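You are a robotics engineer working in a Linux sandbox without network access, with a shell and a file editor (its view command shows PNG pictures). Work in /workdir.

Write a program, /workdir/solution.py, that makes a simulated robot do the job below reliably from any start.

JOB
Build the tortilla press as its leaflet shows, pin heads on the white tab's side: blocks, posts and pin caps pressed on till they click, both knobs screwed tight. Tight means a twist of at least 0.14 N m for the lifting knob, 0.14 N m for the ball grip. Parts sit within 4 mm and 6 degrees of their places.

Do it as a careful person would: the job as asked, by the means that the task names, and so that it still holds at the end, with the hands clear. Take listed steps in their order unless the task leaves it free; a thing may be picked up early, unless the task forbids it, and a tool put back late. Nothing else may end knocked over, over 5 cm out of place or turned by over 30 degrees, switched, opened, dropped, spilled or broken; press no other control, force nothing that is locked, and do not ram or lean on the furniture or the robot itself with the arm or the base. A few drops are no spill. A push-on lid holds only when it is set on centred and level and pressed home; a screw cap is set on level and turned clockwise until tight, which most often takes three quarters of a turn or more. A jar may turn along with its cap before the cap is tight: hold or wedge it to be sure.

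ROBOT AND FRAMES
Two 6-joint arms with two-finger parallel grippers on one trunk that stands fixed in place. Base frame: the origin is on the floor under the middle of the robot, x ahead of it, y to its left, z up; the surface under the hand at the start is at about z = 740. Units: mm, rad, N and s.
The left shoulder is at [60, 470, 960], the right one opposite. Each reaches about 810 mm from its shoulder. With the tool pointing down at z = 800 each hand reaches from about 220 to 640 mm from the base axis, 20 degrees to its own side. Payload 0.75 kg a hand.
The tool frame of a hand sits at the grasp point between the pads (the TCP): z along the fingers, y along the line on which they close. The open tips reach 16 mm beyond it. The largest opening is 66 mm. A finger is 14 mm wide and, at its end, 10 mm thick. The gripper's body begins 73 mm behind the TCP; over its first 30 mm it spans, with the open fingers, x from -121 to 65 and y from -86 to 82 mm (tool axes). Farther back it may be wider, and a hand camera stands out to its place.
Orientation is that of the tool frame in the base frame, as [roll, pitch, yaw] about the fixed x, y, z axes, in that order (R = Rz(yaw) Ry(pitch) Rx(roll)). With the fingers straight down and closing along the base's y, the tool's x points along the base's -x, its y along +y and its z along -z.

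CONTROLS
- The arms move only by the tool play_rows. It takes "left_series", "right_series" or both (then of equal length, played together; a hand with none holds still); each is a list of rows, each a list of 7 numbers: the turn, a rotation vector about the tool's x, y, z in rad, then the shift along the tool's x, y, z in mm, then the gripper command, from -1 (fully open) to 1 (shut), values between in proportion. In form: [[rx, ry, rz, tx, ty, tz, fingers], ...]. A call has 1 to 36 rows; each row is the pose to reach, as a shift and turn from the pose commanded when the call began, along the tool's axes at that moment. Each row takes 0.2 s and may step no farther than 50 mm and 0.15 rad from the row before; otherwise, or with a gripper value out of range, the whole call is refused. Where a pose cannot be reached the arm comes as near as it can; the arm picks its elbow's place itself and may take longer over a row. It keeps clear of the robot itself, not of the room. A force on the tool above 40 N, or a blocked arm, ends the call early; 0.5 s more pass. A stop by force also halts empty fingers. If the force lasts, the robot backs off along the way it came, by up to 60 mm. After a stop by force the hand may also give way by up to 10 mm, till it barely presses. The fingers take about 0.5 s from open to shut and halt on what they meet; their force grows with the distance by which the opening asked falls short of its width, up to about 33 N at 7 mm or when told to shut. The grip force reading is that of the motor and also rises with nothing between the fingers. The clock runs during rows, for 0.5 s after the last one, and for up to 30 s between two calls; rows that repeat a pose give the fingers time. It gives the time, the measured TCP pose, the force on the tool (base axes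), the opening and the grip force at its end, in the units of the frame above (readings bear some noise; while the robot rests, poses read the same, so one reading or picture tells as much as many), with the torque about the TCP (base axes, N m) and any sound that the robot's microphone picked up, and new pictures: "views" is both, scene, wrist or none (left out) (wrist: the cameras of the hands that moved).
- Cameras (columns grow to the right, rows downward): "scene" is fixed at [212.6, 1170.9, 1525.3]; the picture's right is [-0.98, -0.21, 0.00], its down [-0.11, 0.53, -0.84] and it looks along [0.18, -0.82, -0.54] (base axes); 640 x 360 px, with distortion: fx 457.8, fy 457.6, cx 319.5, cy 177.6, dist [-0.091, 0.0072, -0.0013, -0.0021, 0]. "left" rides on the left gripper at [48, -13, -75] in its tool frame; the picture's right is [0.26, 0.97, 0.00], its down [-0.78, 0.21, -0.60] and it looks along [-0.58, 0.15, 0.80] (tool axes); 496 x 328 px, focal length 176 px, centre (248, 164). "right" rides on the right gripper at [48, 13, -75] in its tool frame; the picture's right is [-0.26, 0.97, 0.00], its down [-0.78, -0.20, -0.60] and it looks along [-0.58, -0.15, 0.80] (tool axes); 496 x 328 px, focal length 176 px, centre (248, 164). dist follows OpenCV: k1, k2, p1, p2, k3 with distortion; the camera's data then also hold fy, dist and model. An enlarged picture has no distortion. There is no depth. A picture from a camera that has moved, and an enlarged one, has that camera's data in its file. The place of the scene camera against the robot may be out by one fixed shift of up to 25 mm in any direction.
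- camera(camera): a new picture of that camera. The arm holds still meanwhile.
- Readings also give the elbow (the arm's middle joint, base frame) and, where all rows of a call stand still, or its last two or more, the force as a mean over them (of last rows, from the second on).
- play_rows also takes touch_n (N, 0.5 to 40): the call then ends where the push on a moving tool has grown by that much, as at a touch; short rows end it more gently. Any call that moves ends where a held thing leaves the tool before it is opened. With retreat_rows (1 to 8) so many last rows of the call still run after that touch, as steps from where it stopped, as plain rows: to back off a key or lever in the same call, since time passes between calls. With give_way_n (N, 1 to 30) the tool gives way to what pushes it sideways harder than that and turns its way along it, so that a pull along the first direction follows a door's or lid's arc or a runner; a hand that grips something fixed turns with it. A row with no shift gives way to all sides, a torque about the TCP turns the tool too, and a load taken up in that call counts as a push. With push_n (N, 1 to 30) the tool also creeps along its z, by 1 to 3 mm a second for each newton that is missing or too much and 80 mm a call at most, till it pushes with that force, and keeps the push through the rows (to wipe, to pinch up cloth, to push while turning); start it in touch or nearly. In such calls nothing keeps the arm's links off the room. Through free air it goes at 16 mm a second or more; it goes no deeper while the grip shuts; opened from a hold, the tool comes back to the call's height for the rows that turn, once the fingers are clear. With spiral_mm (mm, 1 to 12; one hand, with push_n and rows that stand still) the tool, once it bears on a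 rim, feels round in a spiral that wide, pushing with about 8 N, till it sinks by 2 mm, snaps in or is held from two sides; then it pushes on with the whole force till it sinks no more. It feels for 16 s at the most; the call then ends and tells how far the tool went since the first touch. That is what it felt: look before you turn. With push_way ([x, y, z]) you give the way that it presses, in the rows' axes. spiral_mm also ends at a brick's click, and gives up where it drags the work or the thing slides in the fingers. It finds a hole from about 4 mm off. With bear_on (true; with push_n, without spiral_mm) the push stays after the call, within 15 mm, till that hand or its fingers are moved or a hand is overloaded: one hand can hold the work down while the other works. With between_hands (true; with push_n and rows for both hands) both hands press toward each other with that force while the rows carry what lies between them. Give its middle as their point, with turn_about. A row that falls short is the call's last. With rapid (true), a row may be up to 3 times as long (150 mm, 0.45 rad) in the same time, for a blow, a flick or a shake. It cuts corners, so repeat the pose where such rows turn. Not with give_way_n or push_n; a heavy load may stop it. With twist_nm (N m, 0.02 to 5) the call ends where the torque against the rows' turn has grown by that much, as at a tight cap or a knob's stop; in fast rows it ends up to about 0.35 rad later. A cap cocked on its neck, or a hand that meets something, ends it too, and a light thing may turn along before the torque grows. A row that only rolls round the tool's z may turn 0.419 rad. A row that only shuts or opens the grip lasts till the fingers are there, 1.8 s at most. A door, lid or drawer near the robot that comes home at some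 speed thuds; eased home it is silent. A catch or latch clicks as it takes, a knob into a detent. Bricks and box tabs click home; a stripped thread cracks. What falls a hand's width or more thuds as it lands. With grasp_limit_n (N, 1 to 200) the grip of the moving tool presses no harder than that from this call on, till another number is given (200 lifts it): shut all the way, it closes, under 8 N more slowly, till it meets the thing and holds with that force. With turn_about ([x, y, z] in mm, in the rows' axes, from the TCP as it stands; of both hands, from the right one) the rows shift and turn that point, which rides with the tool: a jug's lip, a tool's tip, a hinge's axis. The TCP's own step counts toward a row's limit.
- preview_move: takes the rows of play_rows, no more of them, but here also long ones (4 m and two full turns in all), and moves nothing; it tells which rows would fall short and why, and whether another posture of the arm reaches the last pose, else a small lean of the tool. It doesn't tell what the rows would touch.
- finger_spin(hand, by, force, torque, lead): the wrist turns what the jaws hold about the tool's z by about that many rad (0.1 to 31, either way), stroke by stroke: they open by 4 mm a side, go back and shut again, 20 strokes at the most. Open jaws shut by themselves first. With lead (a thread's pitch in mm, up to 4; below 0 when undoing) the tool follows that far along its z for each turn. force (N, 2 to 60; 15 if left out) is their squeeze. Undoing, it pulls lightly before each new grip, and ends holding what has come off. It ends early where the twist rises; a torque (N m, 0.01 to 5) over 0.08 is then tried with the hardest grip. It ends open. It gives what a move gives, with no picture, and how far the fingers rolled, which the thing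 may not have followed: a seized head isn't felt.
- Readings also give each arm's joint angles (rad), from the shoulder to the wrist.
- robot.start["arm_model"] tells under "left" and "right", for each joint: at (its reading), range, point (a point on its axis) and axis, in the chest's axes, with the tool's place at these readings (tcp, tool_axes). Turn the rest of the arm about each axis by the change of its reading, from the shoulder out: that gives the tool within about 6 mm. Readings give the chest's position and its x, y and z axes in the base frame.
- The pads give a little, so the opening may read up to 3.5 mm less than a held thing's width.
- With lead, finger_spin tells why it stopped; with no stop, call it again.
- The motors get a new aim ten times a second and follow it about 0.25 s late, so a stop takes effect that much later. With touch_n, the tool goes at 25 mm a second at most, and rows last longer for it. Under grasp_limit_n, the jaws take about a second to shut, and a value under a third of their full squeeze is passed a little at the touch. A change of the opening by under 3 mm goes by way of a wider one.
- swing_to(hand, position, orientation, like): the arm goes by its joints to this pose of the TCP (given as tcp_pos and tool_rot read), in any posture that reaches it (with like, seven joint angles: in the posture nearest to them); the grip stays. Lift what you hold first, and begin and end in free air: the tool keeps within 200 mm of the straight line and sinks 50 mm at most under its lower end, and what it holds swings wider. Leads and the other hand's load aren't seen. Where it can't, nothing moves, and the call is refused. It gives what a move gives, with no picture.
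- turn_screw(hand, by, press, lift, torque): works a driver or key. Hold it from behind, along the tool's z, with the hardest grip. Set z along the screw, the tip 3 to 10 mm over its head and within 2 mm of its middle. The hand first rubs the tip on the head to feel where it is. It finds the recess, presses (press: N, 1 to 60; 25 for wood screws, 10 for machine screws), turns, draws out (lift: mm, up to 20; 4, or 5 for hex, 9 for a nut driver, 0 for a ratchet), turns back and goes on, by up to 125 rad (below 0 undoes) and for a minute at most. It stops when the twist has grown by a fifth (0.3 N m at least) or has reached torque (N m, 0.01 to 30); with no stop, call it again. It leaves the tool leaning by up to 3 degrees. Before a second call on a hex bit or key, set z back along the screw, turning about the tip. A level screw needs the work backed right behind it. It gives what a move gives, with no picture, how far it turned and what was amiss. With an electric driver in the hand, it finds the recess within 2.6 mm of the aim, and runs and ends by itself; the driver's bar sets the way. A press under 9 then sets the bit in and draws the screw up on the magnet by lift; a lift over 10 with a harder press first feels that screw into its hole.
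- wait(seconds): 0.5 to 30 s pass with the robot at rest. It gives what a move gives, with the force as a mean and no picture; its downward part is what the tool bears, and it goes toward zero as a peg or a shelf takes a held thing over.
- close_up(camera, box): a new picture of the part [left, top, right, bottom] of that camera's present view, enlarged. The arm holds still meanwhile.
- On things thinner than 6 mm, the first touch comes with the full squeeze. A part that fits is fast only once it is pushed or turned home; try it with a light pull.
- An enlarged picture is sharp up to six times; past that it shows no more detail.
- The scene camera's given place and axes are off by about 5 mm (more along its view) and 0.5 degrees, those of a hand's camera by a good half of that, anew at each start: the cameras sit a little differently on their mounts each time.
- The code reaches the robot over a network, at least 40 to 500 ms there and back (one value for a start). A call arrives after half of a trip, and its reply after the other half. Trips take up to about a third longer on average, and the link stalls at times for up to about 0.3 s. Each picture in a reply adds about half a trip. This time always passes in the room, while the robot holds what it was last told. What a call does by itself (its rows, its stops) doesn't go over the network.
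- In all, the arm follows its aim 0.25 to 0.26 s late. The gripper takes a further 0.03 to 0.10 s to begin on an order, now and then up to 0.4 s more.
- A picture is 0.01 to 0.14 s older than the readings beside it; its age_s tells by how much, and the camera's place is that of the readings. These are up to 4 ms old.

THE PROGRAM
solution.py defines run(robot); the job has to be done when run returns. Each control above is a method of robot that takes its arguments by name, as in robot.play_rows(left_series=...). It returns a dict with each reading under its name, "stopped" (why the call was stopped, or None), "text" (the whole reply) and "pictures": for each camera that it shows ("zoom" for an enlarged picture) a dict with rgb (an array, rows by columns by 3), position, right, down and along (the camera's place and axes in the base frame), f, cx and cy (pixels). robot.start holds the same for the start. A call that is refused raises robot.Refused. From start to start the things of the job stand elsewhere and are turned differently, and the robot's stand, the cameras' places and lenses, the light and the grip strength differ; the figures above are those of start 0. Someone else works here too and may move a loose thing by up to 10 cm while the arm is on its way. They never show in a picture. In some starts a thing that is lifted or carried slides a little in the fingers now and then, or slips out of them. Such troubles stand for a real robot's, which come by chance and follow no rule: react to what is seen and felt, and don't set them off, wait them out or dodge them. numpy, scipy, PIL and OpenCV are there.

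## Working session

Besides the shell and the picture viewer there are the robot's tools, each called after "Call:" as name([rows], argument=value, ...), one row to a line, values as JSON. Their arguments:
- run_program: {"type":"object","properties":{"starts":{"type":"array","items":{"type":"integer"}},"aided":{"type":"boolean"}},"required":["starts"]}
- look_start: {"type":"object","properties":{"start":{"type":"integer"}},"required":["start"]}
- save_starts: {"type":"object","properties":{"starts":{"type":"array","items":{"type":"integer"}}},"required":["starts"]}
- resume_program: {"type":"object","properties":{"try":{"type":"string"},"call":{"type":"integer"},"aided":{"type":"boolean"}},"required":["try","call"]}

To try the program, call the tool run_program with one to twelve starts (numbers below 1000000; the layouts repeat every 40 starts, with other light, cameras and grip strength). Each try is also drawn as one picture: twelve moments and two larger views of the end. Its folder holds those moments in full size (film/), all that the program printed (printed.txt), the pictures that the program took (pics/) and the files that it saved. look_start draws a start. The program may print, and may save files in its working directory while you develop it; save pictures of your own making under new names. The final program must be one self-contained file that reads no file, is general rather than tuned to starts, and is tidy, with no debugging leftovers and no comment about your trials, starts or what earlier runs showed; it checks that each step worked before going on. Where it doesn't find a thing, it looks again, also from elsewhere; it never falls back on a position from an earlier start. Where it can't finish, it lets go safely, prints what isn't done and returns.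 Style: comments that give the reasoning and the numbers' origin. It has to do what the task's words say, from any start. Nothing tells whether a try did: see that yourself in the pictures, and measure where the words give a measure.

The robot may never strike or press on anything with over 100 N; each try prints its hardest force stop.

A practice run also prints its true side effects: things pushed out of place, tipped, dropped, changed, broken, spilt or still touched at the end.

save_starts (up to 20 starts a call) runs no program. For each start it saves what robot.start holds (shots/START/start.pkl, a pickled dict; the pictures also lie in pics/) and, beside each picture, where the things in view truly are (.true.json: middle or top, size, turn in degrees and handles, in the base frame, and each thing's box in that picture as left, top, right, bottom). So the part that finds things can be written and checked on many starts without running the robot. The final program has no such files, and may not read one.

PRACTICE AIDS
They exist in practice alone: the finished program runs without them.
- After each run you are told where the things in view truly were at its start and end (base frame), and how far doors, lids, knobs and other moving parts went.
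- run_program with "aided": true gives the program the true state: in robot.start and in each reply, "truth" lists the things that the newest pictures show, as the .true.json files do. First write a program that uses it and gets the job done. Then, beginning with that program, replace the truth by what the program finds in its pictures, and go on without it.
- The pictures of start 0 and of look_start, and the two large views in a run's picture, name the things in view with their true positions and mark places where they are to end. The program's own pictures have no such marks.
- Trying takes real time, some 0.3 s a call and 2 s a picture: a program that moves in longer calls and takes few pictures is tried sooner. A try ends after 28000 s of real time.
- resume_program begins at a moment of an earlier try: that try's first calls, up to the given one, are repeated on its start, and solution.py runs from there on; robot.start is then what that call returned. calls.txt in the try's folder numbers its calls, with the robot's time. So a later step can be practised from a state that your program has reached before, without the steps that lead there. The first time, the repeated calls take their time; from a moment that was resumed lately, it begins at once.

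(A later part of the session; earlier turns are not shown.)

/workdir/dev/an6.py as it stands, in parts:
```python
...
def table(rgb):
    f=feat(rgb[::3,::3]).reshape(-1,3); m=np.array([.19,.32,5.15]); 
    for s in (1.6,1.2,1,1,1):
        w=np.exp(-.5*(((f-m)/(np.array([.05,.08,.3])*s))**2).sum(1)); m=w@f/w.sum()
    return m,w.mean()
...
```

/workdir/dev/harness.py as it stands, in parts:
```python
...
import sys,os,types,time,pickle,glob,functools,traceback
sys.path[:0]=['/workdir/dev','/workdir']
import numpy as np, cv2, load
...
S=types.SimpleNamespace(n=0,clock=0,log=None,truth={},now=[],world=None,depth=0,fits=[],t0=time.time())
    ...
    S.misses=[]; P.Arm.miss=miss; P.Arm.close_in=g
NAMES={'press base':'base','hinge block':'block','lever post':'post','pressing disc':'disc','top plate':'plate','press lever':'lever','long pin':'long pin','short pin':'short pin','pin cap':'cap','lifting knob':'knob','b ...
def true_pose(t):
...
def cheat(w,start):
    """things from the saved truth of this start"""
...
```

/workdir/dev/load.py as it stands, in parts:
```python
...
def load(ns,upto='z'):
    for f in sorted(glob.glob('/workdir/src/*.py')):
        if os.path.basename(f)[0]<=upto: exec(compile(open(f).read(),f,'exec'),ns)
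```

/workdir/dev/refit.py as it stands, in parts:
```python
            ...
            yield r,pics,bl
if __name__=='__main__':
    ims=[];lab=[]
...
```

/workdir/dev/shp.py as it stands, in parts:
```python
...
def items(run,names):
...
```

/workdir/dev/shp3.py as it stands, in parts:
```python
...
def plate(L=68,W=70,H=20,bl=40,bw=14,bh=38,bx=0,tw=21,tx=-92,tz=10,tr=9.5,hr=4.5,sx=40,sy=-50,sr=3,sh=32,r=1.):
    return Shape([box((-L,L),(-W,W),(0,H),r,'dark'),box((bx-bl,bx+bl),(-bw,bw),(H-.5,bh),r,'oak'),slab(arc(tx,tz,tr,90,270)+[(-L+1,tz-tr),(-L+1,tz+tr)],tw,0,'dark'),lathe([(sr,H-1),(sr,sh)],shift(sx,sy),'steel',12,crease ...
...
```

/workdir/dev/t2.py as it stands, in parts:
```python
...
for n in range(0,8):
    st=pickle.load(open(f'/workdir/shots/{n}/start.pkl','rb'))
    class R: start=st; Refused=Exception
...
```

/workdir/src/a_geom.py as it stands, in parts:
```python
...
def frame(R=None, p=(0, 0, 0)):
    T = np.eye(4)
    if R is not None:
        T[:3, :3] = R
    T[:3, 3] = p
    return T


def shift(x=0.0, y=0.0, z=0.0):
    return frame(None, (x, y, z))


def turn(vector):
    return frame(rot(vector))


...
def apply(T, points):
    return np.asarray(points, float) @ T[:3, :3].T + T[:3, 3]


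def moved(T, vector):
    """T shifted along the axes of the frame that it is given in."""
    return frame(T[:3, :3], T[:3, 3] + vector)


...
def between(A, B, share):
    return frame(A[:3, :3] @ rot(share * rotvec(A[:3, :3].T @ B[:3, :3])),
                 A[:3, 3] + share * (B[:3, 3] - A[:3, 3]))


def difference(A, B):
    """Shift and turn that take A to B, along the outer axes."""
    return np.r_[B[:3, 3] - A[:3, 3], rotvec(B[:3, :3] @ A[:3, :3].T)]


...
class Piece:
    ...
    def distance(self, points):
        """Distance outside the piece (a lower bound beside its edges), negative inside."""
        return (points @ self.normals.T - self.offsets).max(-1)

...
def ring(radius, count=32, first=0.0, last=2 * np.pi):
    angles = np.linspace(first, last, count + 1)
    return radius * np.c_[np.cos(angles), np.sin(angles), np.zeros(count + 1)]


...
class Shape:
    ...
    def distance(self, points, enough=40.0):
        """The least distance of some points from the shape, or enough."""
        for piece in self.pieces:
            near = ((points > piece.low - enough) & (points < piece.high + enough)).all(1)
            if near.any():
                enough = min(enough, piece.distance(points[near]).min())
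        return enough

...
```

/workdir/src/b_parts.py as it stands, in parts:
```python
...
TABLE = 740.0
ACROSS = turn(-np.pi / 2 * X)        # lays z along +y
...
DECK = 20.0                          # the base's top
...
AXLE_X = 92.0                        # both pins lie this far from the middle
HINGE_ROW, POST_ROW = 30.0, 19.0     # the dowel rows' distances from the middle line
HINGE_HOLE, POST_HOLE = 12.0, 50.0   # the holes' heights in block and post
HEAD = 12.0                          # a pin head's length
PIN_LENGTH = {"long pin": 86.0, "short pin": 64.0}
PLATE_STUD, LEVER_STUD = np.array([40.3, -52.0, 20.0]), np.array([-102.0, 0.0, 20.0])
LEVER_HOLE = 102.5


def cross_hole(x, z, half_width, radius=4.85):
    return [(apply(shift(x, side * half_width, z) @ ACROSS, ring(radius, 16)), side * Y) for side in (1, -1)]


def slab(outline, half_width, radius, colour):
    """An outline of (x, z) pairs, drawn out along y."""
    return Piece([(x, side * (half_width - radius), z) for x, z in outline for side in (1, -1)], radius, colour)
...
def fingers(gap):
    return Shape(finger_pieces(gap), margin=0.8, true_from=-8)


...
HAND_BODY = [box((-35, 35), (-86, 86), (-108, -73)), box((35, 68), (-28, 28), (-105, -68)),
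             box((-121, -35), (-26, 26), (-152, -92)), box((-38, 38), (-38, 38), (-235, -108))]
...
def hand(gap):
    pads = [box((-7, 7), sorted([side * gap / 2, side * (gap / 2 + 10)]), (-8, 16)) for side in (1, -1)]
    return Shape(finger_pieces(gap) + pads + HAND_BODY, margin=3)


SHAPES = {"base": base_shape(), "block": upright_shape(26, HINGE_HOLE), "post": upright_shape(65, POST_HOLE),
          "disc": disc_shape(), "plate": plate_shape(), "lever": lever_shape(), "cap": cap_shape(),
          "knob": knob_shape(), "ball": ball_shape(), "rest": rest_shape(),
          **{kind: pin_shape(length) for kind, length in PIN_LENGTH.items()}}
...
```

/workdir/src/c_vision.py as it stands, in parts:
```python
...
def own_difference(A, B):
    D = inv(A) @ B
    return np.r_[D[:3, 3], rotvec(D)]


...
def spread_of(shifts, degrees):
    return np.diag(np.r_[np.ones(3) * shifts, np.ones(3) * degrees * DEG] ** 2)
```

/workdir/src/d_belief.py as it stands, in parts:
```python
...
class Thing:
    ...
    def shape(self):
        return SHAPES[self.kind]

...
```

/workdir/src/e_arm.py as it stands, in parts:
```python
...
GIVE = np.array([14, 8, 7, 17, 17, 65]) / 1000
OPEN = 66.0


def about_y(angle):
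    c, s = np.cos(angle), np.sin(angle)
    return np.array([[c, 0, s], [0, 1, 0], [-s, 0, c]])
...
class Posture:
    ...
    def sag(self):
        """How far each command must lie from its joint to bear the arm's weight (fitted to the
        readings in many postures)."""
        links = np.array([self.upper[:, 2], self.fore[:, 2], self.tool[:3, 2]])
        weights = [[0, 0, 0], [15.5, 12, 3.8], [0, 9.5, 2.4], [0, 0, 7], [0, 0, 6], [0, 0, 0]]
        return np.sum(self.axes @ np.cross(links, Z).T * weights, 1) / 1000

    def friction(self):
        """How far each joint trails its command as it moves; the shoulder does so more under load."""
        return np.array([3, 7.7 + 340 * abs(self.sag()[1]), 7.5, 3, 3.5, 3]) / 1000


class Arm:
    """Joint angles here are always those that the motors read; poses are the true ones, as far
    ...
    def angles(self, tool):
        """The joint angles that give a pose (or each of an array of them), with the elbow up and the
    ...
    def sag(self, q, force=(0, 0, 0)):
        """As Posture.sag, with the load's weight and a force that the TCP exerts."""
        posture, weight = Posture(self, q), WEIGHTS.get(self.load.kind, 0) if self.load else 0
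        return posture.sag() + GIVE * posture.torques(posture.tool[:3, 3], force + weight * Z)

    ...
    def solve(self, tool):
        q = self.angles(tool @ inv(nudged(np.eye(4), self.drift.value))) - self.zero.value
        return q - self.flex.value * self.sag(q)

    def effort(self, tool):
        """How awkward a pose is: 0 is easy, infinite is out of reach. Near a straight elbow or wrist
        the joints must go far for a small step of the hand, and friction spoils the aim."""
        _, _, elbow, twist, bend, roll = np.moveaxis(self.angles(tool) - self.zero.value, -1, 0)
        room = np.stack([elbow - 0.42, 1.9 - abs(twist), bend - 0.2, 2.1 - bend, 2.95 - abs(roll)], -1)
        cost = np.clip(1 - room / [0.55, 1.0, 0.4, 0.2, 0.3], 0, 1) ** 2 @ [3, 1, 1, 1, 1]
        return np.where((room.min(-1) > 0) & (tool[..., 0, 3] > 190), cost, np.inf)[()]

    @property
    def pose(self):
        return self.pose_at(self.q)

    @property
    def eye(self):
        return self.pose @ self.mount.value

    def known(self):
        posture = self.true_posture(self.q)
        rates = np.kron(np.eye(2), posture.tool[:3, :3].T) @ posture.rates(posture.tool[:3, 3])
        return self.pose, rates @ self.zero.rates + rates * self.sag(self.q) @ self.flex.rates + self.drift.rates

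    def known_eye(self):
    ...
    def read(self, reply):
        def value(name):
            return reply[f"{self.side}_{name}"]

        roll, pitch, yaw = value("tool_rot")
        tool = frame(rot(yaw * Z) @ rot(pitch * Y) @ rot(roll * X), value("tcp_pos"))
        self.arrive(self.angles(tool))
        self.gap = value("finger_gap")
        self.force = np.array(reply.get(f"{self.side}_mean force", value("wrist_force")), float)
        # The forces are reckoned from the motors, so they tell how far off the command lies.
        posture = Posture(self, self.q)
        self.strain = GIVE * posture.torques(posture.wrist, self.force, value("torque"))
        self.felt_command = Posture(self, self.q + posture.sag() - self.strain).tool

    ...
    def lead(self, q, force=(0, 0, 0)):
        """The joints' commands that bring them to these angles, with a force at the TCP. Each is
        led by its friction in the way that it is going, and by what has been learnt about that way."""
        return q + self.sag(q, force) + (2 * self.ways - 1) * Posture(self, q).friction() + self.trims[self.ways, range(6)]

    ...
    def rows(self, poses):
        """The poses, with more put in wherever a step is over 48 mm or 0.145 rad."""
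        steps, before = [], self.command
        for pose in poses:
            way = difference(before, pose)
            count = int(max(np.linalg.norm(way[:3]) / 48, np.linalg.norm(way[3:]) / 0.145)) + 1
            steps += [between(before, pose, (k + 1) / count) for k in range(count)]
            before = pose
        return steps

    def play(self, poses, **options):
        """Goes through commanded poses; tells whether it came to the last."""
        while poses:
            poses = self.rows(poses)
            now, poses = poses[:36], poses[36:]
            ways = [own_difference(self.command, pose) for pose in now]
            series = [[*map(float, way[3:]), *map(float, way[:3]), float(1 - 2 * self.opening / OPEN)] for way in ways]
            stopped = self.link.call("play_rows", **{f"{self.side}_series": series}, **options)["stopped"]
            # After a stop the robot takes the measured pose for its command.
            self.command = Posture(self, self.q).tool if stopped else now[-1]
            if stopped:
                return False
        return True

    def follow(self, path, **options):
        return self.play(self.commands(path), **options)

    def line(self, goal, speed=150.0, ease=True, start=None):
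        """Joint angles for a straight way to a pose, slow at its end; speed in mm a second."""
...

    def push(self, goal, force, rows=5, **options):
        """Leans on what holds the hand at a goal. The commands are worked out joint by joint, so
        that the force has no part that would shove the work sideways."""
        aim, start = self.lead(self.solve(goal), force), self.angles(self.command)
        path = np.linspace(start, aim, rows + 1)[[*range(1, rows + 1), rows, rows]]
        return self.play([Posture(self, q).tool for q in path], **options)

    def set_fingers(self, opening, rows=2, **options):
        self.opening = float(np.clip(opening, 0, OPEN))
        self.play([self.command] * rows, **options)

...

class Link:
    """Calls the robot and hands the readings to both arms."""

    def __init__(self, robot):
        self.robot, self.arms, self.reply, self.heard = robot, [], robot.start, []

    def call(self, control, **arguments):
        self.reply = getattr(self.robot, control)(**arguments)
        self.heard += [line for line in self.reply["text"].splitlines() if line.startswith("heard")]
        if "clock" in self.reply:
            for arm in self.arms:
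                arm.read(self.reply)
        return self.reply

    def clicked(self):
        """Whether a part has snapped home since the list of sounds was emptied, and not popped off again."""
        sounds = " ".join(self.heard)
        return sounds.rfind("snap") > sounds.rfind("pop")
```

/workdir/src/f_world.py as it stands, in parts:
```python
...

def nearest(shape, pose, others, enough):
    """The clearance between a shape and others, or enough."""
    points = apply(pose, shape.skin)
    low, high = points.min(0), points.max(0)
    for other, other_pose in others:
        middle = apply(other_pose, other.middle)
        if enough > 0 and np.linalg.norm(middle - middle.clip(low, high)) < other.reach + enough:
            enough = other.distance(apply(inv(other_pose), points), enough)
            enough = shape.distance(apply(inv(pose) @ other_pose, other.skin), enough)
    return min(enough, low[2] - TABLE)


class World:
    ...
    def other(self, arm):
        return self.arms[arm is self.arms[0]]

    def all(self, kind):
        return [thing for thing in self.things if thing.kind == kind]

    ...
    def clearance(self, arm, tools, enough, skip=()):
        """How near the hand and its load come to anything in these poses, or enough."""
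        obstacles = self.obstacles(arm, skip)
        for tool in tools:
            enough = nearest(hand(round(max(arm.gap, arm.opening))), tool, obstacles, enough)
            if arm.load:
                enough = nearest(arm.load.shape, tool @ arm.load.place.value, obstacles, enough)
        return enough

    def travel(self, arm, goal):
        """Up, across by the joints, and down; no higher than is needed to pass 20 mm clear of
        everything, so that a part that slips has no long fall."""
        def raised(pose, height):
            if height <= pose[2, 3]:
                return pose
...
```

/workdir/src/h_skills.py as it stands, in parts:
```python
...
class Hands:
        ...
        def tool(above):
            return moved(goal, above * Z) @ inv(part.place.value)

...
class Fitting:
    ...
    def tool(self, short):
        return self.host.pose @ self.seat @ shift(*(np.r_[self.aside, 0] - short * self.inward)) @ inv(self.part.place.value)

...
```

```bash
cd /workdir; python3 - <<'E'
p='src/e_arm.py'; s=open(p).read()
s=s.replace('''OPEN = 66.0
''','''OPEN = 66.0
# The robot's own stand reaches this far ahead and this high (probed with preview_move, plus 12 mm).
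STAND = (180.0, 858.0)
HAND_CORNERS = np.vstack([piece.corners for piece in HAND_BODY])
''')
s=s.replace('''        return np.where((room.min(-1) > 0) & (tool[..., 0, 3] > 190), cost, np.inf)[()]
''','''        x, z = (tool[..., k, :3] @ HAND_CORNERS.T + tool[..., k, 3:] for k in (0, 2))
        free = (tool[..., 0, 3] > 205) & ((x > STAND[0]) | (z > STAND[1])).all(-1)
        return np.where(free & (room.min(-1) > 0), cost, np.inf)[()]
''')
s=s.replace('''        self.force = np.array(reply.get(f"{self.side}_mean force", value("wrist_force")), float)
''','''        self.force = np.array(reply.get(f"{self.side}_mean force", value("wrist_force")), float)
        self.twist = -float(np.dot(value("torque"), tool[:3, 2]))
''')
s=s.replace('''        """The poses, with more put in wherever a step is over 48 mm or 0.145 rad."""
        steps, before = [], self.command
        for pose in poses:
            way = difference(before, pose)
            count = int(max(np.linalg.norm(way[:3]) / 48, np.linalg.norm(way[3:]) / 0.145)) + 1
''','''        """The poses, with more put in wherever a step is longer than a row may be."""
        steps, before = [], self.command
        for pose in poses:
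            way = own_difference(before, pose)
            limit = 0.41 if np.abs(way[:5]).max() < 1e-6 else 0.145
            count = int(max(np.linalg.norm(way[:3]) / 48, np.linalg.norm(way[3:]) / limit)) + 1
''')
a=s.index('    def play(self, poses, **options):'); b=s.index('    def follow(self, path')
s=s[:a]+'''    def series(self, poses):
        ways = [own_difference(self.command, pose) for pose in poses]
        return [[*map(float, way[3:]), *map(float, way[:3]), float(1 - 2 * self.opening / OPEN)] for way in ways]

    def play(self, poses, **options):
        """Goes through commanded poses; tells whether it came to the last."""
        while poses:
            poses = self.rows(poses)
            now, poses = poses[:36], poses[36:]
            if not self.link.play({self: now}, **options):
                return False
        return True

'''+s[b:]
a=s.index('    def push(self, goal'); b=s.index('    def set_fingers')
s=s[:a]+'''    def leaning(self, goal, force, yielding=False):
        """Commands that lean on what holds the hand at a goal. They are worked out joint by joint,
        so that the force has no part that would shove the work sideways. A yielding hand only
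        stands against the force: it is not helped over its own friction."""
        q = self.solve(goal)
        aim = q + self.sag(q, force) + self.trims.mean(0) if yielding else self.lead(q, force)
        return [Posture(self, q).tool for q in np.linspace(self.angles(self.command), aim, 6)[[1, 2, 3, 4, 5, 5, 5]]]

'''+s[b:]
a=s.index('class Link:')
s=s[:a]+'''class Link:
    """Calls the robot and hands the readings to both arms. It also keeps count of the sounds:
    a part snaps as it clicks home, and pops if it comes loose again."""

    def __init__(self, robot):
        self.robot, self.arms, self.reply, self.clicked, self.cracked = robot, [], robot.start, 0, False

    def call(self, control, **arguments):
        self.reply = getattr(self.robot, control)(**arguments)
        sounds = " ".join(line for line in self.reply["text"].splitlines() if line.startswith("heard"))
        self.clicked += sounds.count("snap") - sounds.count("pop")
        self.cracked |= "crack" in sounds
        if "clock" in self.reply:
            for arm in self.arms:
                arm.read(self.reply)
        return self.reply

    def play(self, moves, **options):
        """One call of rows, for one arm or both; tells whether they were all played."""
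        series = {f"{arm.side}_series": arm.series(poses) for arm, poses in moves.items()}
        stopped = self.call("play_rows", **series, **options)["stopped"]
        for arm, poses in moves.items():
            # After a stop the robot takes the measured pose for its command.
            arm.command = Posture(arm, arm.q).tool if stopped else poses[-1]
        return not stopped
'''
open(p,'w').write(s)
E
cat > src/g_plan.py <<'E'
# ----------------------------------------------------------------------------------------------
# Ways to hold the parts, and the choice among them
# ----------------------------------------------------------------------------------------------
PINCH = 10.0     # the pads take a part about this far along the fingers from the TCP
ROUND = ("knob", "ball", "cap", *PIN_LENGTH)
RELAY = 1.5      # what a stop on the way costs, in the measure of Arm.effort
EDGES = (250.0, -255.0)   # the table's near and right edges


class Trouble(Exception):
    """A step didn't work out; it may be tried again."""


class Grip:
    """The tool's pose in a part's frame. The fingers close along one of the part's axes. They come
    down along another, leaning by some degrees, till their lowest corner is level with a point."""

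    def __init__(self, point, closing, up, lean, width, room=12.0, cost=0.0):
        R = np.array([np.cross(closing, -up), closing, -up]).T @ rot(-lean * DEG * Y)
        corner = (16 - PINCH) * np.cos(lean * DEG) + 7 * abs(np.sin(lean * DEG))
        self.pose = frame(R, point + corner * up - PINCH * R[:, 2])
        self.width, self.opening, self.cost = width, min(width + room, OPEN), cost


def grips_of(kind):
    ways = {"block": [(8 * Z, Y, Z, 16), (8 * Z, X, Z, 40)],
            "post": [(32 * Z, Y, Z, 16), (48 * Z, Y, Z, 16, 12, 0.2), (32 * Z, X, Z, 40)],
            "disc": [((0, -89, 6.5), Y, Z, 15), ((0, -89, 5), X, Z, 22, 12, 1.0)],
            "plate": [((-4, 0, 23), Y, Z, 30)],
            "lever": [((30, 0, 4), Y, Z, 20), ((-10, 0, 4), Y, Z, 20, 12, 0.5), ((-50, 0, 4), Y, Z, 20, 12, 2.0)],
            "long pin": [((0, 6, -8), X, -Y, 17, 8)],
            "short pin": [((0, 6, -8), X, -Y, 17, 8)],
            "cap": [((0, 3, 11), X, -Y, 16, 8)],
            "knob": [(6 * Z, Y, Z, 24.5)],
            "ball": [(16 * Z, Y, Z, 30)]}[kind]
    sides = (1,) if kind in ("block", "post", "knob", "ball") else (1, -1)
    # What is to be screwed on must lie along the wrist's axis.
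    leans = (0,) if kind in ("knob", "ball") else (0, 12, 24, 34, 42, -12, -24, -34)
    grips = [Grip(point, side * closing, up, lean, *more) for point, closing, up, *more in ways for side in sides
             for lean in leans]
    # The camera looks towards the tool's -x, where it should see the end that has to go in.
    ahead, cost = {"plate": (-X, 1.0), "lever": (X, 1.0), "long pin": (Z, 6.0), "short pin": (Z, 6.0)}.get(kind, (X, 0))
    for grip in grips:
        grip.cost += cost * (grip.pose[:3, 0] @ ahead > 0)
    return grips


def prods_of(kind):
    """Poses of the shut fingers that bear on a pin's head, or on the top of a block or post."""
    if kind in PIN_LENGTH:
        point, up, out, face = np.array([0, 5, -HEAD]), -Y, -Z, np.vstack([ring(8, 16), ring(4, 8)]) - HEAD * Z
    else:
        point, up, out = SHAPES[kind].pieces[0].high[2] * Z, Z, Z
        face = point + np.array(list(itertools.product(np.linspace(-12, 12, 9), np.linspace(-7, 7, 5), [0])))
    backs, prods = np.arange(-8, 30, 0.5), []
    for yaw, lean in itertools.product(range(0, 360, 30), (0, 14, 28, 42, -14, -28)):
        prod = Grip(point, rot(yaw * DEG * up) @ X, up, lean, 0, 0)
        points = apply(inv(prod.pose), face - backs[:, None, None] * out)
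        inside = np.any([(piece.distance(points) < 0).any(1) for piece in hand(0).pieces], 0)
        if inside.any() and backs[inside].max() < 14:
            prod.pose = moved(prod.pose, backs[inside].max() * out)
            prods.append(prod)
    return prods


GRIPS = {kind: grips_of(kind) for kind in SHAPES if kind not in ("base", "rest")}
PRODS = {kind: prods_of(kind) for kind in ("block", "post", *PIN_LENGTH)}


def likenesses(kind, pose):
    """The poses in which a part looks the same. One that lies has the first with its x level."""
    if kind in ROUND and abs(pose[2, 2]) < 0.9:
        pose = pose @ turn(np.arctan2(pose[2, 0], -pose[2, 1]) * Z)
    count = 24 if kind in ROUND else 2 if kind in ("block", "post") else 1
    return pose @ np.array([turn(2 * np.pi * k / count * Z) for k in range(count)])


def on_table(kind):
    """How a part is best laid on the table."""
    if kind in PIN_LENGTH:
        return shift(z=TABLE + 8.5) @ turn(-4.5 / PIN_LENGTH[kind] * X) @ ACROSS
    return shift(z=TABLE + 8) @ ACROSS if kind == "cap" else shift(z=TABLE)


def awkward(arm, tools):
    """A leaning tool sees and presses less well, and a slanting grip rolls the part as it shuts."""
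    cost = arm.effort(tools) + 2 * (1 + tools[..., 2, 2]) + 6 * tools[..., 2, 1] ** 2
    return np.where(tools[..., 2, 2] < -0.6, cost, np.inf)


class Hold:
    """One hand on a part that stands in some pose."""

    def __init__(self, cost=np.inf, arm=None, grip=None, pose=None):
        self.cost, self.arm, self.grip, self.pose = cost, arm, grip, pose


def cheapest(holds):
    return min(holds, key=lambda hold: hold.cost, default=Hold())


class Planner:
    def __init__(self, world):
        self.world = world

    def hold(self, arm, part, grip, poses, opening, more=()):
        """Of some poses of a part, the one in which an arm holds it best by a grip."""
        obstacles = self.world.obstacles(skip=[part]) + list(more)
        costs, best = awkward(arm, poses @ grip.pose) + grip.cost / 2, Hold()
        for k in np.argsort(costs):
            if costs[k] >= best.cost:
                break
            tools = [moved(poses[k] @ grip.pose, lift * Z) for lift in (0, 25)]
            room = min(nearest(hand(round(opening)), tool, obstacles, 5) for tool in tools)
            cost = costs[k] + (5 - room) / 8
            if room > 0.8 and cost < best.cost:
                best = Hold(cost, arm, grip, poses[k])
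        return best

    def prod(self, part, pose, arms, more=()):
        """The best way to push on a part with the shut fingers."""
        best = Hold()
        ways = [(awkward(arm, pose @ prod.pose), arm, prod) for arm in arms for prod in PRODS[part.kind]]
        for cost, arm, prod in sorted(ways, key=lambda way: way[0]):
            if cost < best.cost:
                best = cheapest([best, self.hold(arm, part, prod, pose[None], 0, more)])
        if best.arm is None:
            raise Trouble(f"no hand can push the {part.kind}")
        return best

    def puts(self, part, goals):
        return [self.hold(arm, part, grip, goals, grip.width + 6) for arm in self.world.arms for grip in GRIPS[part.kind]]

    def plan(self, part, puts):
        """How to take a part up and how to put it down. Where no hand does well at both its place
        and the goal, it is put down on the way, where the other hand or another grip gets it."""
        poses = likenesses(part.kind, part.pose)
        takes = [self.hold(arm, part, grip, poses, grip.opening) for arm in self.world.arms for grip in GRIPS[part.kind]]
        pairs = [(take.cost + 2 * put.cost, take, put) for take in takes for put in puts
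                 if take.grip is put.grip and take.arm is put.arm]
        cost, take, put = min(pairs, key=lambda pair: pair[0], default=(np.inf, None, None))
        takes, puts = (sorted([hold for hold in holds if hold.arm], key=lambda hold: hold.cost)[:8] for holds in (takes, puts))
        if takes and puts and cost > takes[0].cost + 2 * puts[0].cost + RELAY:
            relay = self.relay(part, takes, puts)
            if relay[0] + RELAY < cost:
                return *relay[1:], False
        if np.isinf(cost):
            raise Trouble(f"no hand can take the {part.kind} to its place")
        return take, put, True

    def free_spots(self, part):
        """Poses on the table with room all round the part."""
        obstacles = self.world.obstacles(skip=[part])
        lying = on_table(part.kind)
        lying = moved(lying, -apply(lying, part.shape.middle) * [1, 1, 0])
        edge = part.shape.reach + 15
        turns = [turn(yaw * DEG * Z) @ lying for yaw in range(0, 1 if part.kind in ("knob", "ball") else 360, 20)]
        spots = []
        for x, y in itertools.product(np.arange(EDGES[0] + edge, 620, 22), np.arange(EDGES[1] + edge, 480, 22)):
            point = np.array([[x, y, TABLE + 4]])
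            if all(shape.distance(apply(inv(pose), point), 200) > min(edge, 35) + 8 for shape, pose in obstacles):
                spots += [shift(x, y) @ pose for pose in turns]
        return np.array(spots)

    def relay(self, part, takes, puts):
        spots = self.free_spots(part)
        alike = inv(spots[0]) @ likenesses(part.kind, spots[0])
        alike = alike[[0, 1, -1]] if abs(spots[0][2, 2]) < 0.5 else alike
        there, on = ([weight * hold.cost + awkward(hold.arm, spots[:, None] @ (alike @ hold.grip.pose)).min(1) for hold in holds]
                     for weight, holds in ((1, takes), (2, puts)))
        costs, best = np.min(there, 0) + np.min(on, 0), (np.inf, None, None)
        obstacles = self.world.obstacles(skip=[part])
        for k in np.argsort(costs)[:200]:
            if costs[k] >= best[0] - 0.2:
                break
            if nearest(part.shape, moved(spots[k], 12 * Z), obstacles, 10) < 10:
                continue
            take, put = takes[np.argmin(np.array(there)[:, k])], puts[np.argmin(np.array(on)[:, k])]
            down, up = (self.hold(hold.arm, part, hold.grip, spots[k] @ alike, hold.grip.opening) for hold in (take, put))
            cost = take.cost + down.cost + up.cost + 2 * put.cost
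            if cost < best[0]:
                best = (cost, take, down)
        return best


class Capping:
    """A pin slides freely in its holes, so one hand has to back its head while the other presses
    the cap on. These are the pairs of poses, on the press, in which the two hands keep clear of
    the press and of each other."""

    def __init__(self, world, base, pin):
        self.arms, self.pin, self.seat = world.arms, pin, CAP_SEATS[pin.kind]
        press = [(thing.shape, inv(base.pose) @ thing.pose) for thing in world.things
                 if thing.root is base and thing is not pin]

        def clear(tool, opening, room):
            return nearest(hand(opening), moved(tool, TABLE * Z), [(s, moved(p, TABLE * Z)) for s, p in press], room) >= room

        self.holds = [(grip, seat) for seat in likenesses("cap", self.seat)[[0, 1, -1]] for grip in GRIPS["cap"]
                      if clear(seat @ grip.pose, 22, 2)]
        stops = [PIN_SEATS[pin.kind] @ prod.pose for prod in PRODS[pin.kind]]
        self.stops = np.array([tool for tool in stops if clear(tool, 0, 3)])
        self.apart = np.array([[nearest(hand(0), moved(stop, TABLE * Z), [(hand(22), moved(seat @ grip.pose, TABLE * Z))], 9) >= 9
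                                for stop in self.stops] for grip, seat in self.holds])

    def costs(self, poses):
        """For poses of the press: the cost by pose, arm that holds the cap, and hold."""
        costs = np.full((len(poses), 2, len(self.holds)), np.inf)
        for side, arm in enumerate(self.arms):
            backing = np.array([awkward(self.arms[1 - side], poses @ stop) for stop in self.stops])
            for k, (grip, seat) in enumerate(self.holds):
                costs[:, side, k] = 2 * awkward(arm, poses @ seat @ grip.pose) + backing[self.apart[k]].min(0, initial=np.inf)
        return costs

    def puts(self, pose):
        costs = self.costs(pose[None])[0]
        return [Hold(costs[side, k] / 2, arm, grip, pose @ seat) for side, arm in enumerate(self.arms)
                for k, (grip, seat) in enumerate(self.holds) if np.isfinite(costs[side, k])]
E
python3 - <<'E'
p='/workdir/src/b_parts.py'; s=open(p).read()
s=s.replace('''LEVER_HOLE = 102.5
''','''LEVER_HOLE = 102.5
# Where the parts belong on the base. A cap sits 1 mm from the block or post.
UPRIGHT_SEATS = [(kind, shift(end * AXLE_X, side * row, DECK))
                 for kind, end, row in (("block", -1, HINGE_ROW), ("post", 1, POST_ROW)) for side in (1, -1)]
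DISC_SEAT, PLATE_SEAT, LEVER_SEAT = shift(z=17), shift(0.5, 0, 22), shift(AXLE_X - LEVER_HOLE, 0, 60.3)
PIN_SEATS = {"long pin": shift(-AXLE_X, -HINGE_ROW - 8, DECK + HINGE_HOLE) @ ACROSS,
             "short pin": shift(AXLE_X, -POST_ROW - 8, DECK + POST_HOLE) @ ACROSS}
CAP_SEATS = {kind: PIN_SEATS[kind] @ shift(z=length - 9) for kind, length in PIN_LENGTH.items()}
''')
open(p,'w').write(s)
p='/workdir/src/d_belief.py'; s=open(p).read()
s=s.replace('''    @property
    def middle(self):''','''    @property
    def root(self):
        return self.holder.root if isinstance(self.holder, Thing) else self

    @property
    def middle(self):''')
open(p,'w').write(s)
E
cat > dev/dry3.py <<'E'
import sys; sys.path.insert(0,'/workdir/dev')
from harness import *
from prog import *
def assembled(n):
    st=pickle.load(open(f'/workdir/shots/{n}/start.pkl','rb'))
    class R: start=st; Refused=Exception
    S.truth={}; w=World(R()); cheat(w,n); base=w.all('base')[0]
    def put(kind,seat,host=base):
        p=[t for t in w.all(kind) if t.root is not base]
        p=p[0] if p else w.add(kind,np.eye(4),spread_of(1,1))
        p.holder=host; p.place.value=seat; return p
    for k,s in UPRIGHT_SEATS: put(k,s)
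    put('disc',DISC_SEAT); pl=put('plate',PLATE_SEAT); put('lever',LEVER_SEAT); put('knob',shift(*PLATE_STUD),pl)
    return w,base,[put(k,s) for k,s in PIN_SEATS.items()]
if __name__=='__main__':
    print({k:len(v) for k,v in PRODS.items()})
    w,base,pins=assembled(0)
    t=time.time(); C=[Capping(w,base,p) for p in pins]; print(time.time()-t,[(c.apart.shape,c.apart.mean()) for c in C])
    for yaw in (-90,-60,-30,0,90):
      print('yaw',yaw)
      for x in (350,400,450):
        poses=np.array([frame(rot(yaw*DEG*Z),(x,y,742)) for y in (-40,0,40,80,120,160,200,240)])
        print(x,*[c.costs(poses).min((1,2)).round(1) for c in C])
E
python3 dev/dry3.py
```

```text
{'block': 72, 'post': 72, 'long pin': 62, 'short pin': 62}
5.521417617797852 [((16, 50), np.float64(0.35375)), ((25, 57), np.float64(0.2056140350877193))]
yaw -90
350 [1.3 1.3 1.  1.9 inf inf inf inf] [0.6 0.6 1.5 2.4 1.7 1.2 0.6 0.6]
400 [1.2 0.7 0.6 2.  inf inf inf inf] [0.6 0.7 1.3 2.7 1.7 1.4 0.6 0.7]
450 [inf 2.2 1.6 inf inf inf inf inf] [1.7 1.9 5.9 inf inf 3.4 1.6 1.1]
yaw -60
350 [0.7 0.7 0.7 1.  inf inf inf inf] [0.8 2.5 1.5 1.3 0.4 0.3 0.3 0.6]
400 [0.3 0.3 0.3 0.3 1.  inf inf inf] [6.1 inf inf 1.8 1.3 0.9 0.6 0.7]
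450 [0.4 0.1 0.3 0.4 0.8 3.3 inf inf] [inf inf inf inf 3.6 1.5 1.6 1.6]
yaw -30
350 [0.3 0.3 0.3 0.3 0.3 0.9 inf inf] [1.7 1.5 0.7 0.6 0.6 0.6 0.6 0.7]
400 [0.3 0.3 0.3 0.3 0.3 0.4 0.7 inf] [inf 2.4 1.3 1.5 0.6 0.6 0.7 2.6]
450 [0.3 0.3 0.3 0.3 0.3 0.6 1.2 inf] [inf inf 5.4 1.8 1.6 1.6 2.3 inf]
yaw 0
350 [inf inf inf inf inf inf inf inf] [0.6 0.3 0.3 0.3 0.6 0.7 1.5 inf]
400 [0.1 0.1 0.1 0.1 0.2 0.4 0.5 0.8] [0.7 0.6 0.3 0.6 0.6 1.2 inf inf]
450 [0.1 0.1 0.1 0.1 0.2 0.3 0.6 0.9] [1.7 1.3 0.9 0.9 1.4 inf inf inf]
yaw 90
350 [inf 1.4 0.4 0.6 0.6 0.4 0.9 2.1] [0.6 1.2 1.3 inf inf inf inf inf]
400 [inf 2.3 0.6 0.8 0.5 0.7 1.3 5.3] [0.6 1.3 2.9 inf inf inf inf inf]
450 [inf inf 1.  0.9 0.9 1.5 2.1 inf] [1.3 1.9 6.1 inf inf inf inf inf]
```

```bash
cd /workdir; python3 - <<'E'
p='/workdir/src/g_plan.py'; s=open(p).read()
s=s.replace('''        poses = likenesses(part.kind, part.pose)
        takes = [self.hold(arm, part, grip, poses, grip.opening) for arm in self.world.arms for grip in GRIPS[part.kind]]
        pairs''','''        takes = self.takes(part)
        pairs''')
s=s.replace('''    def puts(self, part, goals):
        return''','''    def takes(self, part):
        poses = likenesses(part.kind, part.pose)
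        return [self.hold(arm, part, grip, poses, grip.opening) for arm in self.world.arms for grip in GRIPS[part.kind]]

    def puts(self, part, goal):
        goals = likenesses(part.kind, goal)
        return''')
s=s.replace('''

class Capping:''','''
    def slide(self, base, plate, cappings):
        """Where the press has to stand for both hands to work on its pins, and for one to screw
        the ball on; and the hold on the plate's pad that takes it there. None if it stands well."""
        world, start = self.world, base.pose
        steps = np.array([(0, 0, 0), *itertools.product(range(-120, 61, 20), range(-280, 41, 20), range(-90, 91, 15))])
        poses = np.array([moved(start @ turn(yaw * DEG * Z), (x, y, 0)) for x, y, yaw in steps])
        balls = likenesses("ball", LEVER_SEAT @ shift(*LEVER_STUD))[::3] @ GRIPS["ball"][0].pose
        costs = sum(capping.costs(poses).min((1, 2)) for capping in cappings)
        costs += 2 * np.min([awkward(arm, poses[:, None] @ balls).min(1) for arm in world.arms], 0)
        stay = costs[0]
        takes = sorted([take for take in self.takes(plate) if take.arm], key=lambda take: take.cost)[:10]
        holding = np.array([take.cost + awkward(take.arm, poses @ plate.place.value @ take.grip.pose) for take in takes])
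        # A turn strains the blocks more than a shift does.
        costs += RELAY + holding.min(0, initial=np.inf) / 2 + np.hypot(*steps.T[:2]) / 250 + np.abs(steps[:, 2]) / 60
        loose = [thing for thing in world.things if thing.root is not base]
        obstacles = [(thing.shape, thing.pose) for thing in loose]
        board = Shape([box((-115, 115), (-75, 75), (0, DECK)), box((-12, 12), (-97, -75), (15, 40))])
        best = (stay, None)
        for k in np.argsort(costs)[:600]:
            if costs[k] >= best[0]:
                break
            take, way = takes[np.argmin(holding[:, k])], [between(start, poses[k], share) for share in np.linspace(0, 1, 9)]
            room = [nearest(board, moved(pose, 3 * Z), [], 99) * 0 + gap_between(board, pose, obstacles, 12) for pose in way]
            corners = np.array([apply(pose, board.pieces[0].corners)[:, 0] for pose in way])
            if (min(room) < min(12, room[0] - 1) or corners.min() < EDGES[0] - 5 or corners.max() > 610
                    or np.isinf(take.arm.effort(np.array(way) @ plate.place.value @ take.grip.pose)).any()):
                continue
            base.place.value = poses[k]
            cost = costs[k] + sum(cheapest(self.takes(part)).cost - 0 for part in loose if part.kind == "cap") / 2
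            base.place.value = start
            if cost < best[0]:
                best = (cost, (take, poses[k]))
        if np.isinf(best[0]):
            raise Trouble("there is no room to slide the press to where both hands reach it")
        return best[1]


class Capping:''')
s=s.replace("room = [nearest(board, moved(pose, 3 * Z), [], 99) * 0 + gap_between(board, pose, obstacles, 12) for pose in way]","room = [gap_between(board, pose, obstacles, 12) for pose in way]")
s=s.replace(".cost - 0 for",".cost for")
s=s.replace('''            return nearest(hand(opening), moved(tool, TABLE * Z), [(s, moved(p, TABLE * Z)) for s, p in press], room) >= room
''','''            return gap_between(hand(opening), tool, press, room) >= room and apply(tool, HAND_CORNERS)[:, 2].min() > 5
''')
s=s.replace('''[[nearest(hand(0), moved(stop, TABLE * Z), [(hand(22), moved(seat @ grip.pose, TABLE * Z))], 9) >= 9
                                for stop in self.stops] for grip, seat in self.holds])''','''[[gap_between(hand(0), stop, [(hand(22), seat @ grip.pose)], 9) >= 9 for stop in self.stops]
                               for grip, seat in self.holds])''')
open(p,'w').write(s)
p='/workdir/src/f_world.py'; s=open(p).read()
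s=s.replace('''def nearest(shape, pose, others, enough):
    """The clearance between a shape and others, or enough."""''','''def gap_between(shape, pose, others, enough):
    """The clearance between a shape and others, or enough."""''')
s=s.replace('''    return min(enough, low[2] - TABLE)
''','''    return enough


def nearest(shape, pose, others, enough):
    """The same, with the table among the others."""
    return gap_between(shape, pose, others, min(enough, (shape.skin @ pose[2, :3]).min() + pose[2, 3] - TABLE))
''')
open(p,'w').write(s)
E
cat > dev/dry4.py <<'E'
from dry3 import *
w,base,pins=assembled(0); C=[Capping(w,base,p) for p in pins]
for n in map(int,sys.argv[1:]):
    w,base,pins=assembled(n); t=time.time(); pl=Planner(w)
    try:
        r=pl.slide(base,w.all('plate')[0],C)
        if r is None: print(n,'stay'); continue
        take,g=r; d=difference(base.pose,g)
        print(n,base.pose[:2,3],'->',g[:2,3],'turn',round(d[5]/DEG),take.arm.side,[c.costs(g[None]).min().round(1) for c in C],[w.arms[np.argmin(c.costs(g[None])[0].min(1))].side for c in C],round(time.time()-t))
    except Trouble as e: print(n,e)
E
cd dev; python3 dry4.py $(seq 0 19)
```

```text
0 [390. 134.] -> [390.  14.] turn 0 left [np.float64(0.4), np.float64(0.4)] ['left', 'right'] 9
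1 [401. 105.] -> [361.  25.] turn -15 left [np.float64(0.4), np.float64(0.6)] ['left', 'right'] 4
2 [405.  98.] -> [325.  18.] turn 0 left [np.float64(0.8), np.float64(0.6)] ['left', 'right'] 4
3 [406. 100.] -> [386. 100.] turn 30 left [np.float64(0.4), np.float64(1.3)] ['left', 'left'] 11
4 [428. 129.] -> [408. 109.] turn -90 left [np.float64(0.2), np.float64(0.6)] ['left', 'left'] 12
5 [395. 115.] -> [355.  35.] turn 0 left [np.float64(0.4), np.float64(0.6)] ['left', 'right'] 9
6 [378. 107.] -> [378.  87.] turn 30 left [np.float64(0.3), np.float64(1.3)] ['left', 'left'] 8
7 [418. 113.] -> [358.  33.] turn -15 left [np.float64(0.5), np.float64(0.6)] ['left', 'right'] 3
8 [357. 122.] -> [357.  22.] turn 0 left [np.float64(0.4), np.float64(1.2)] ['left', 'left'] 12
9 [427. 119.] -> [387.  99.] turn 30 left [np.float64(0.3), np.float64(1.3)] ['left', 'left'] 9
10 [451. 108.] -> [411. 148.] turn 60 left [np.float64(0.3), np.float64(0.6)] ['left', 'left'] 7
11 [354.  96.] -> [394. 136.] turn 60 left [np.float64(0.3), np.float64(0.6)] ['left', 'left'] 5
12 stay
13 [379. 157.] -> [359.  37.] turn 0 left [np.float64(0.4), np.float64(0.6)] ['left', 'right'] 8
14 [353. 224.] -> [393. 224.] turn 60 left [np.float64(1.5), np.float64(1.6)] ['left', 'left'] 4
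15 [352. 147.] -> [392. 187.] turn 45 left [np.float64(0.8), np.float64(0.6)] ['left', 'left'] 6
16 [395. 215.] -> [395. 135.] turn 45 left [np.float64(0.4), np.float64(1.0)] ['left', 'left'] 7
17 [372. 122.] -> [372.  22.] turn 0 left [np.float64(0.3), np.float64(0.6)] ['left', 'right'] 7
18 [421. 276.] -> [361.  16.] turn 0 left [np.float64(0.3), np.float64(0.6)] ['left', 'right'] 35
19 [435. 104.] -> [395. 144.] turn 60 left [np.float64(0.3), np.float64(0.6)] ['left', 'left'] 6
```

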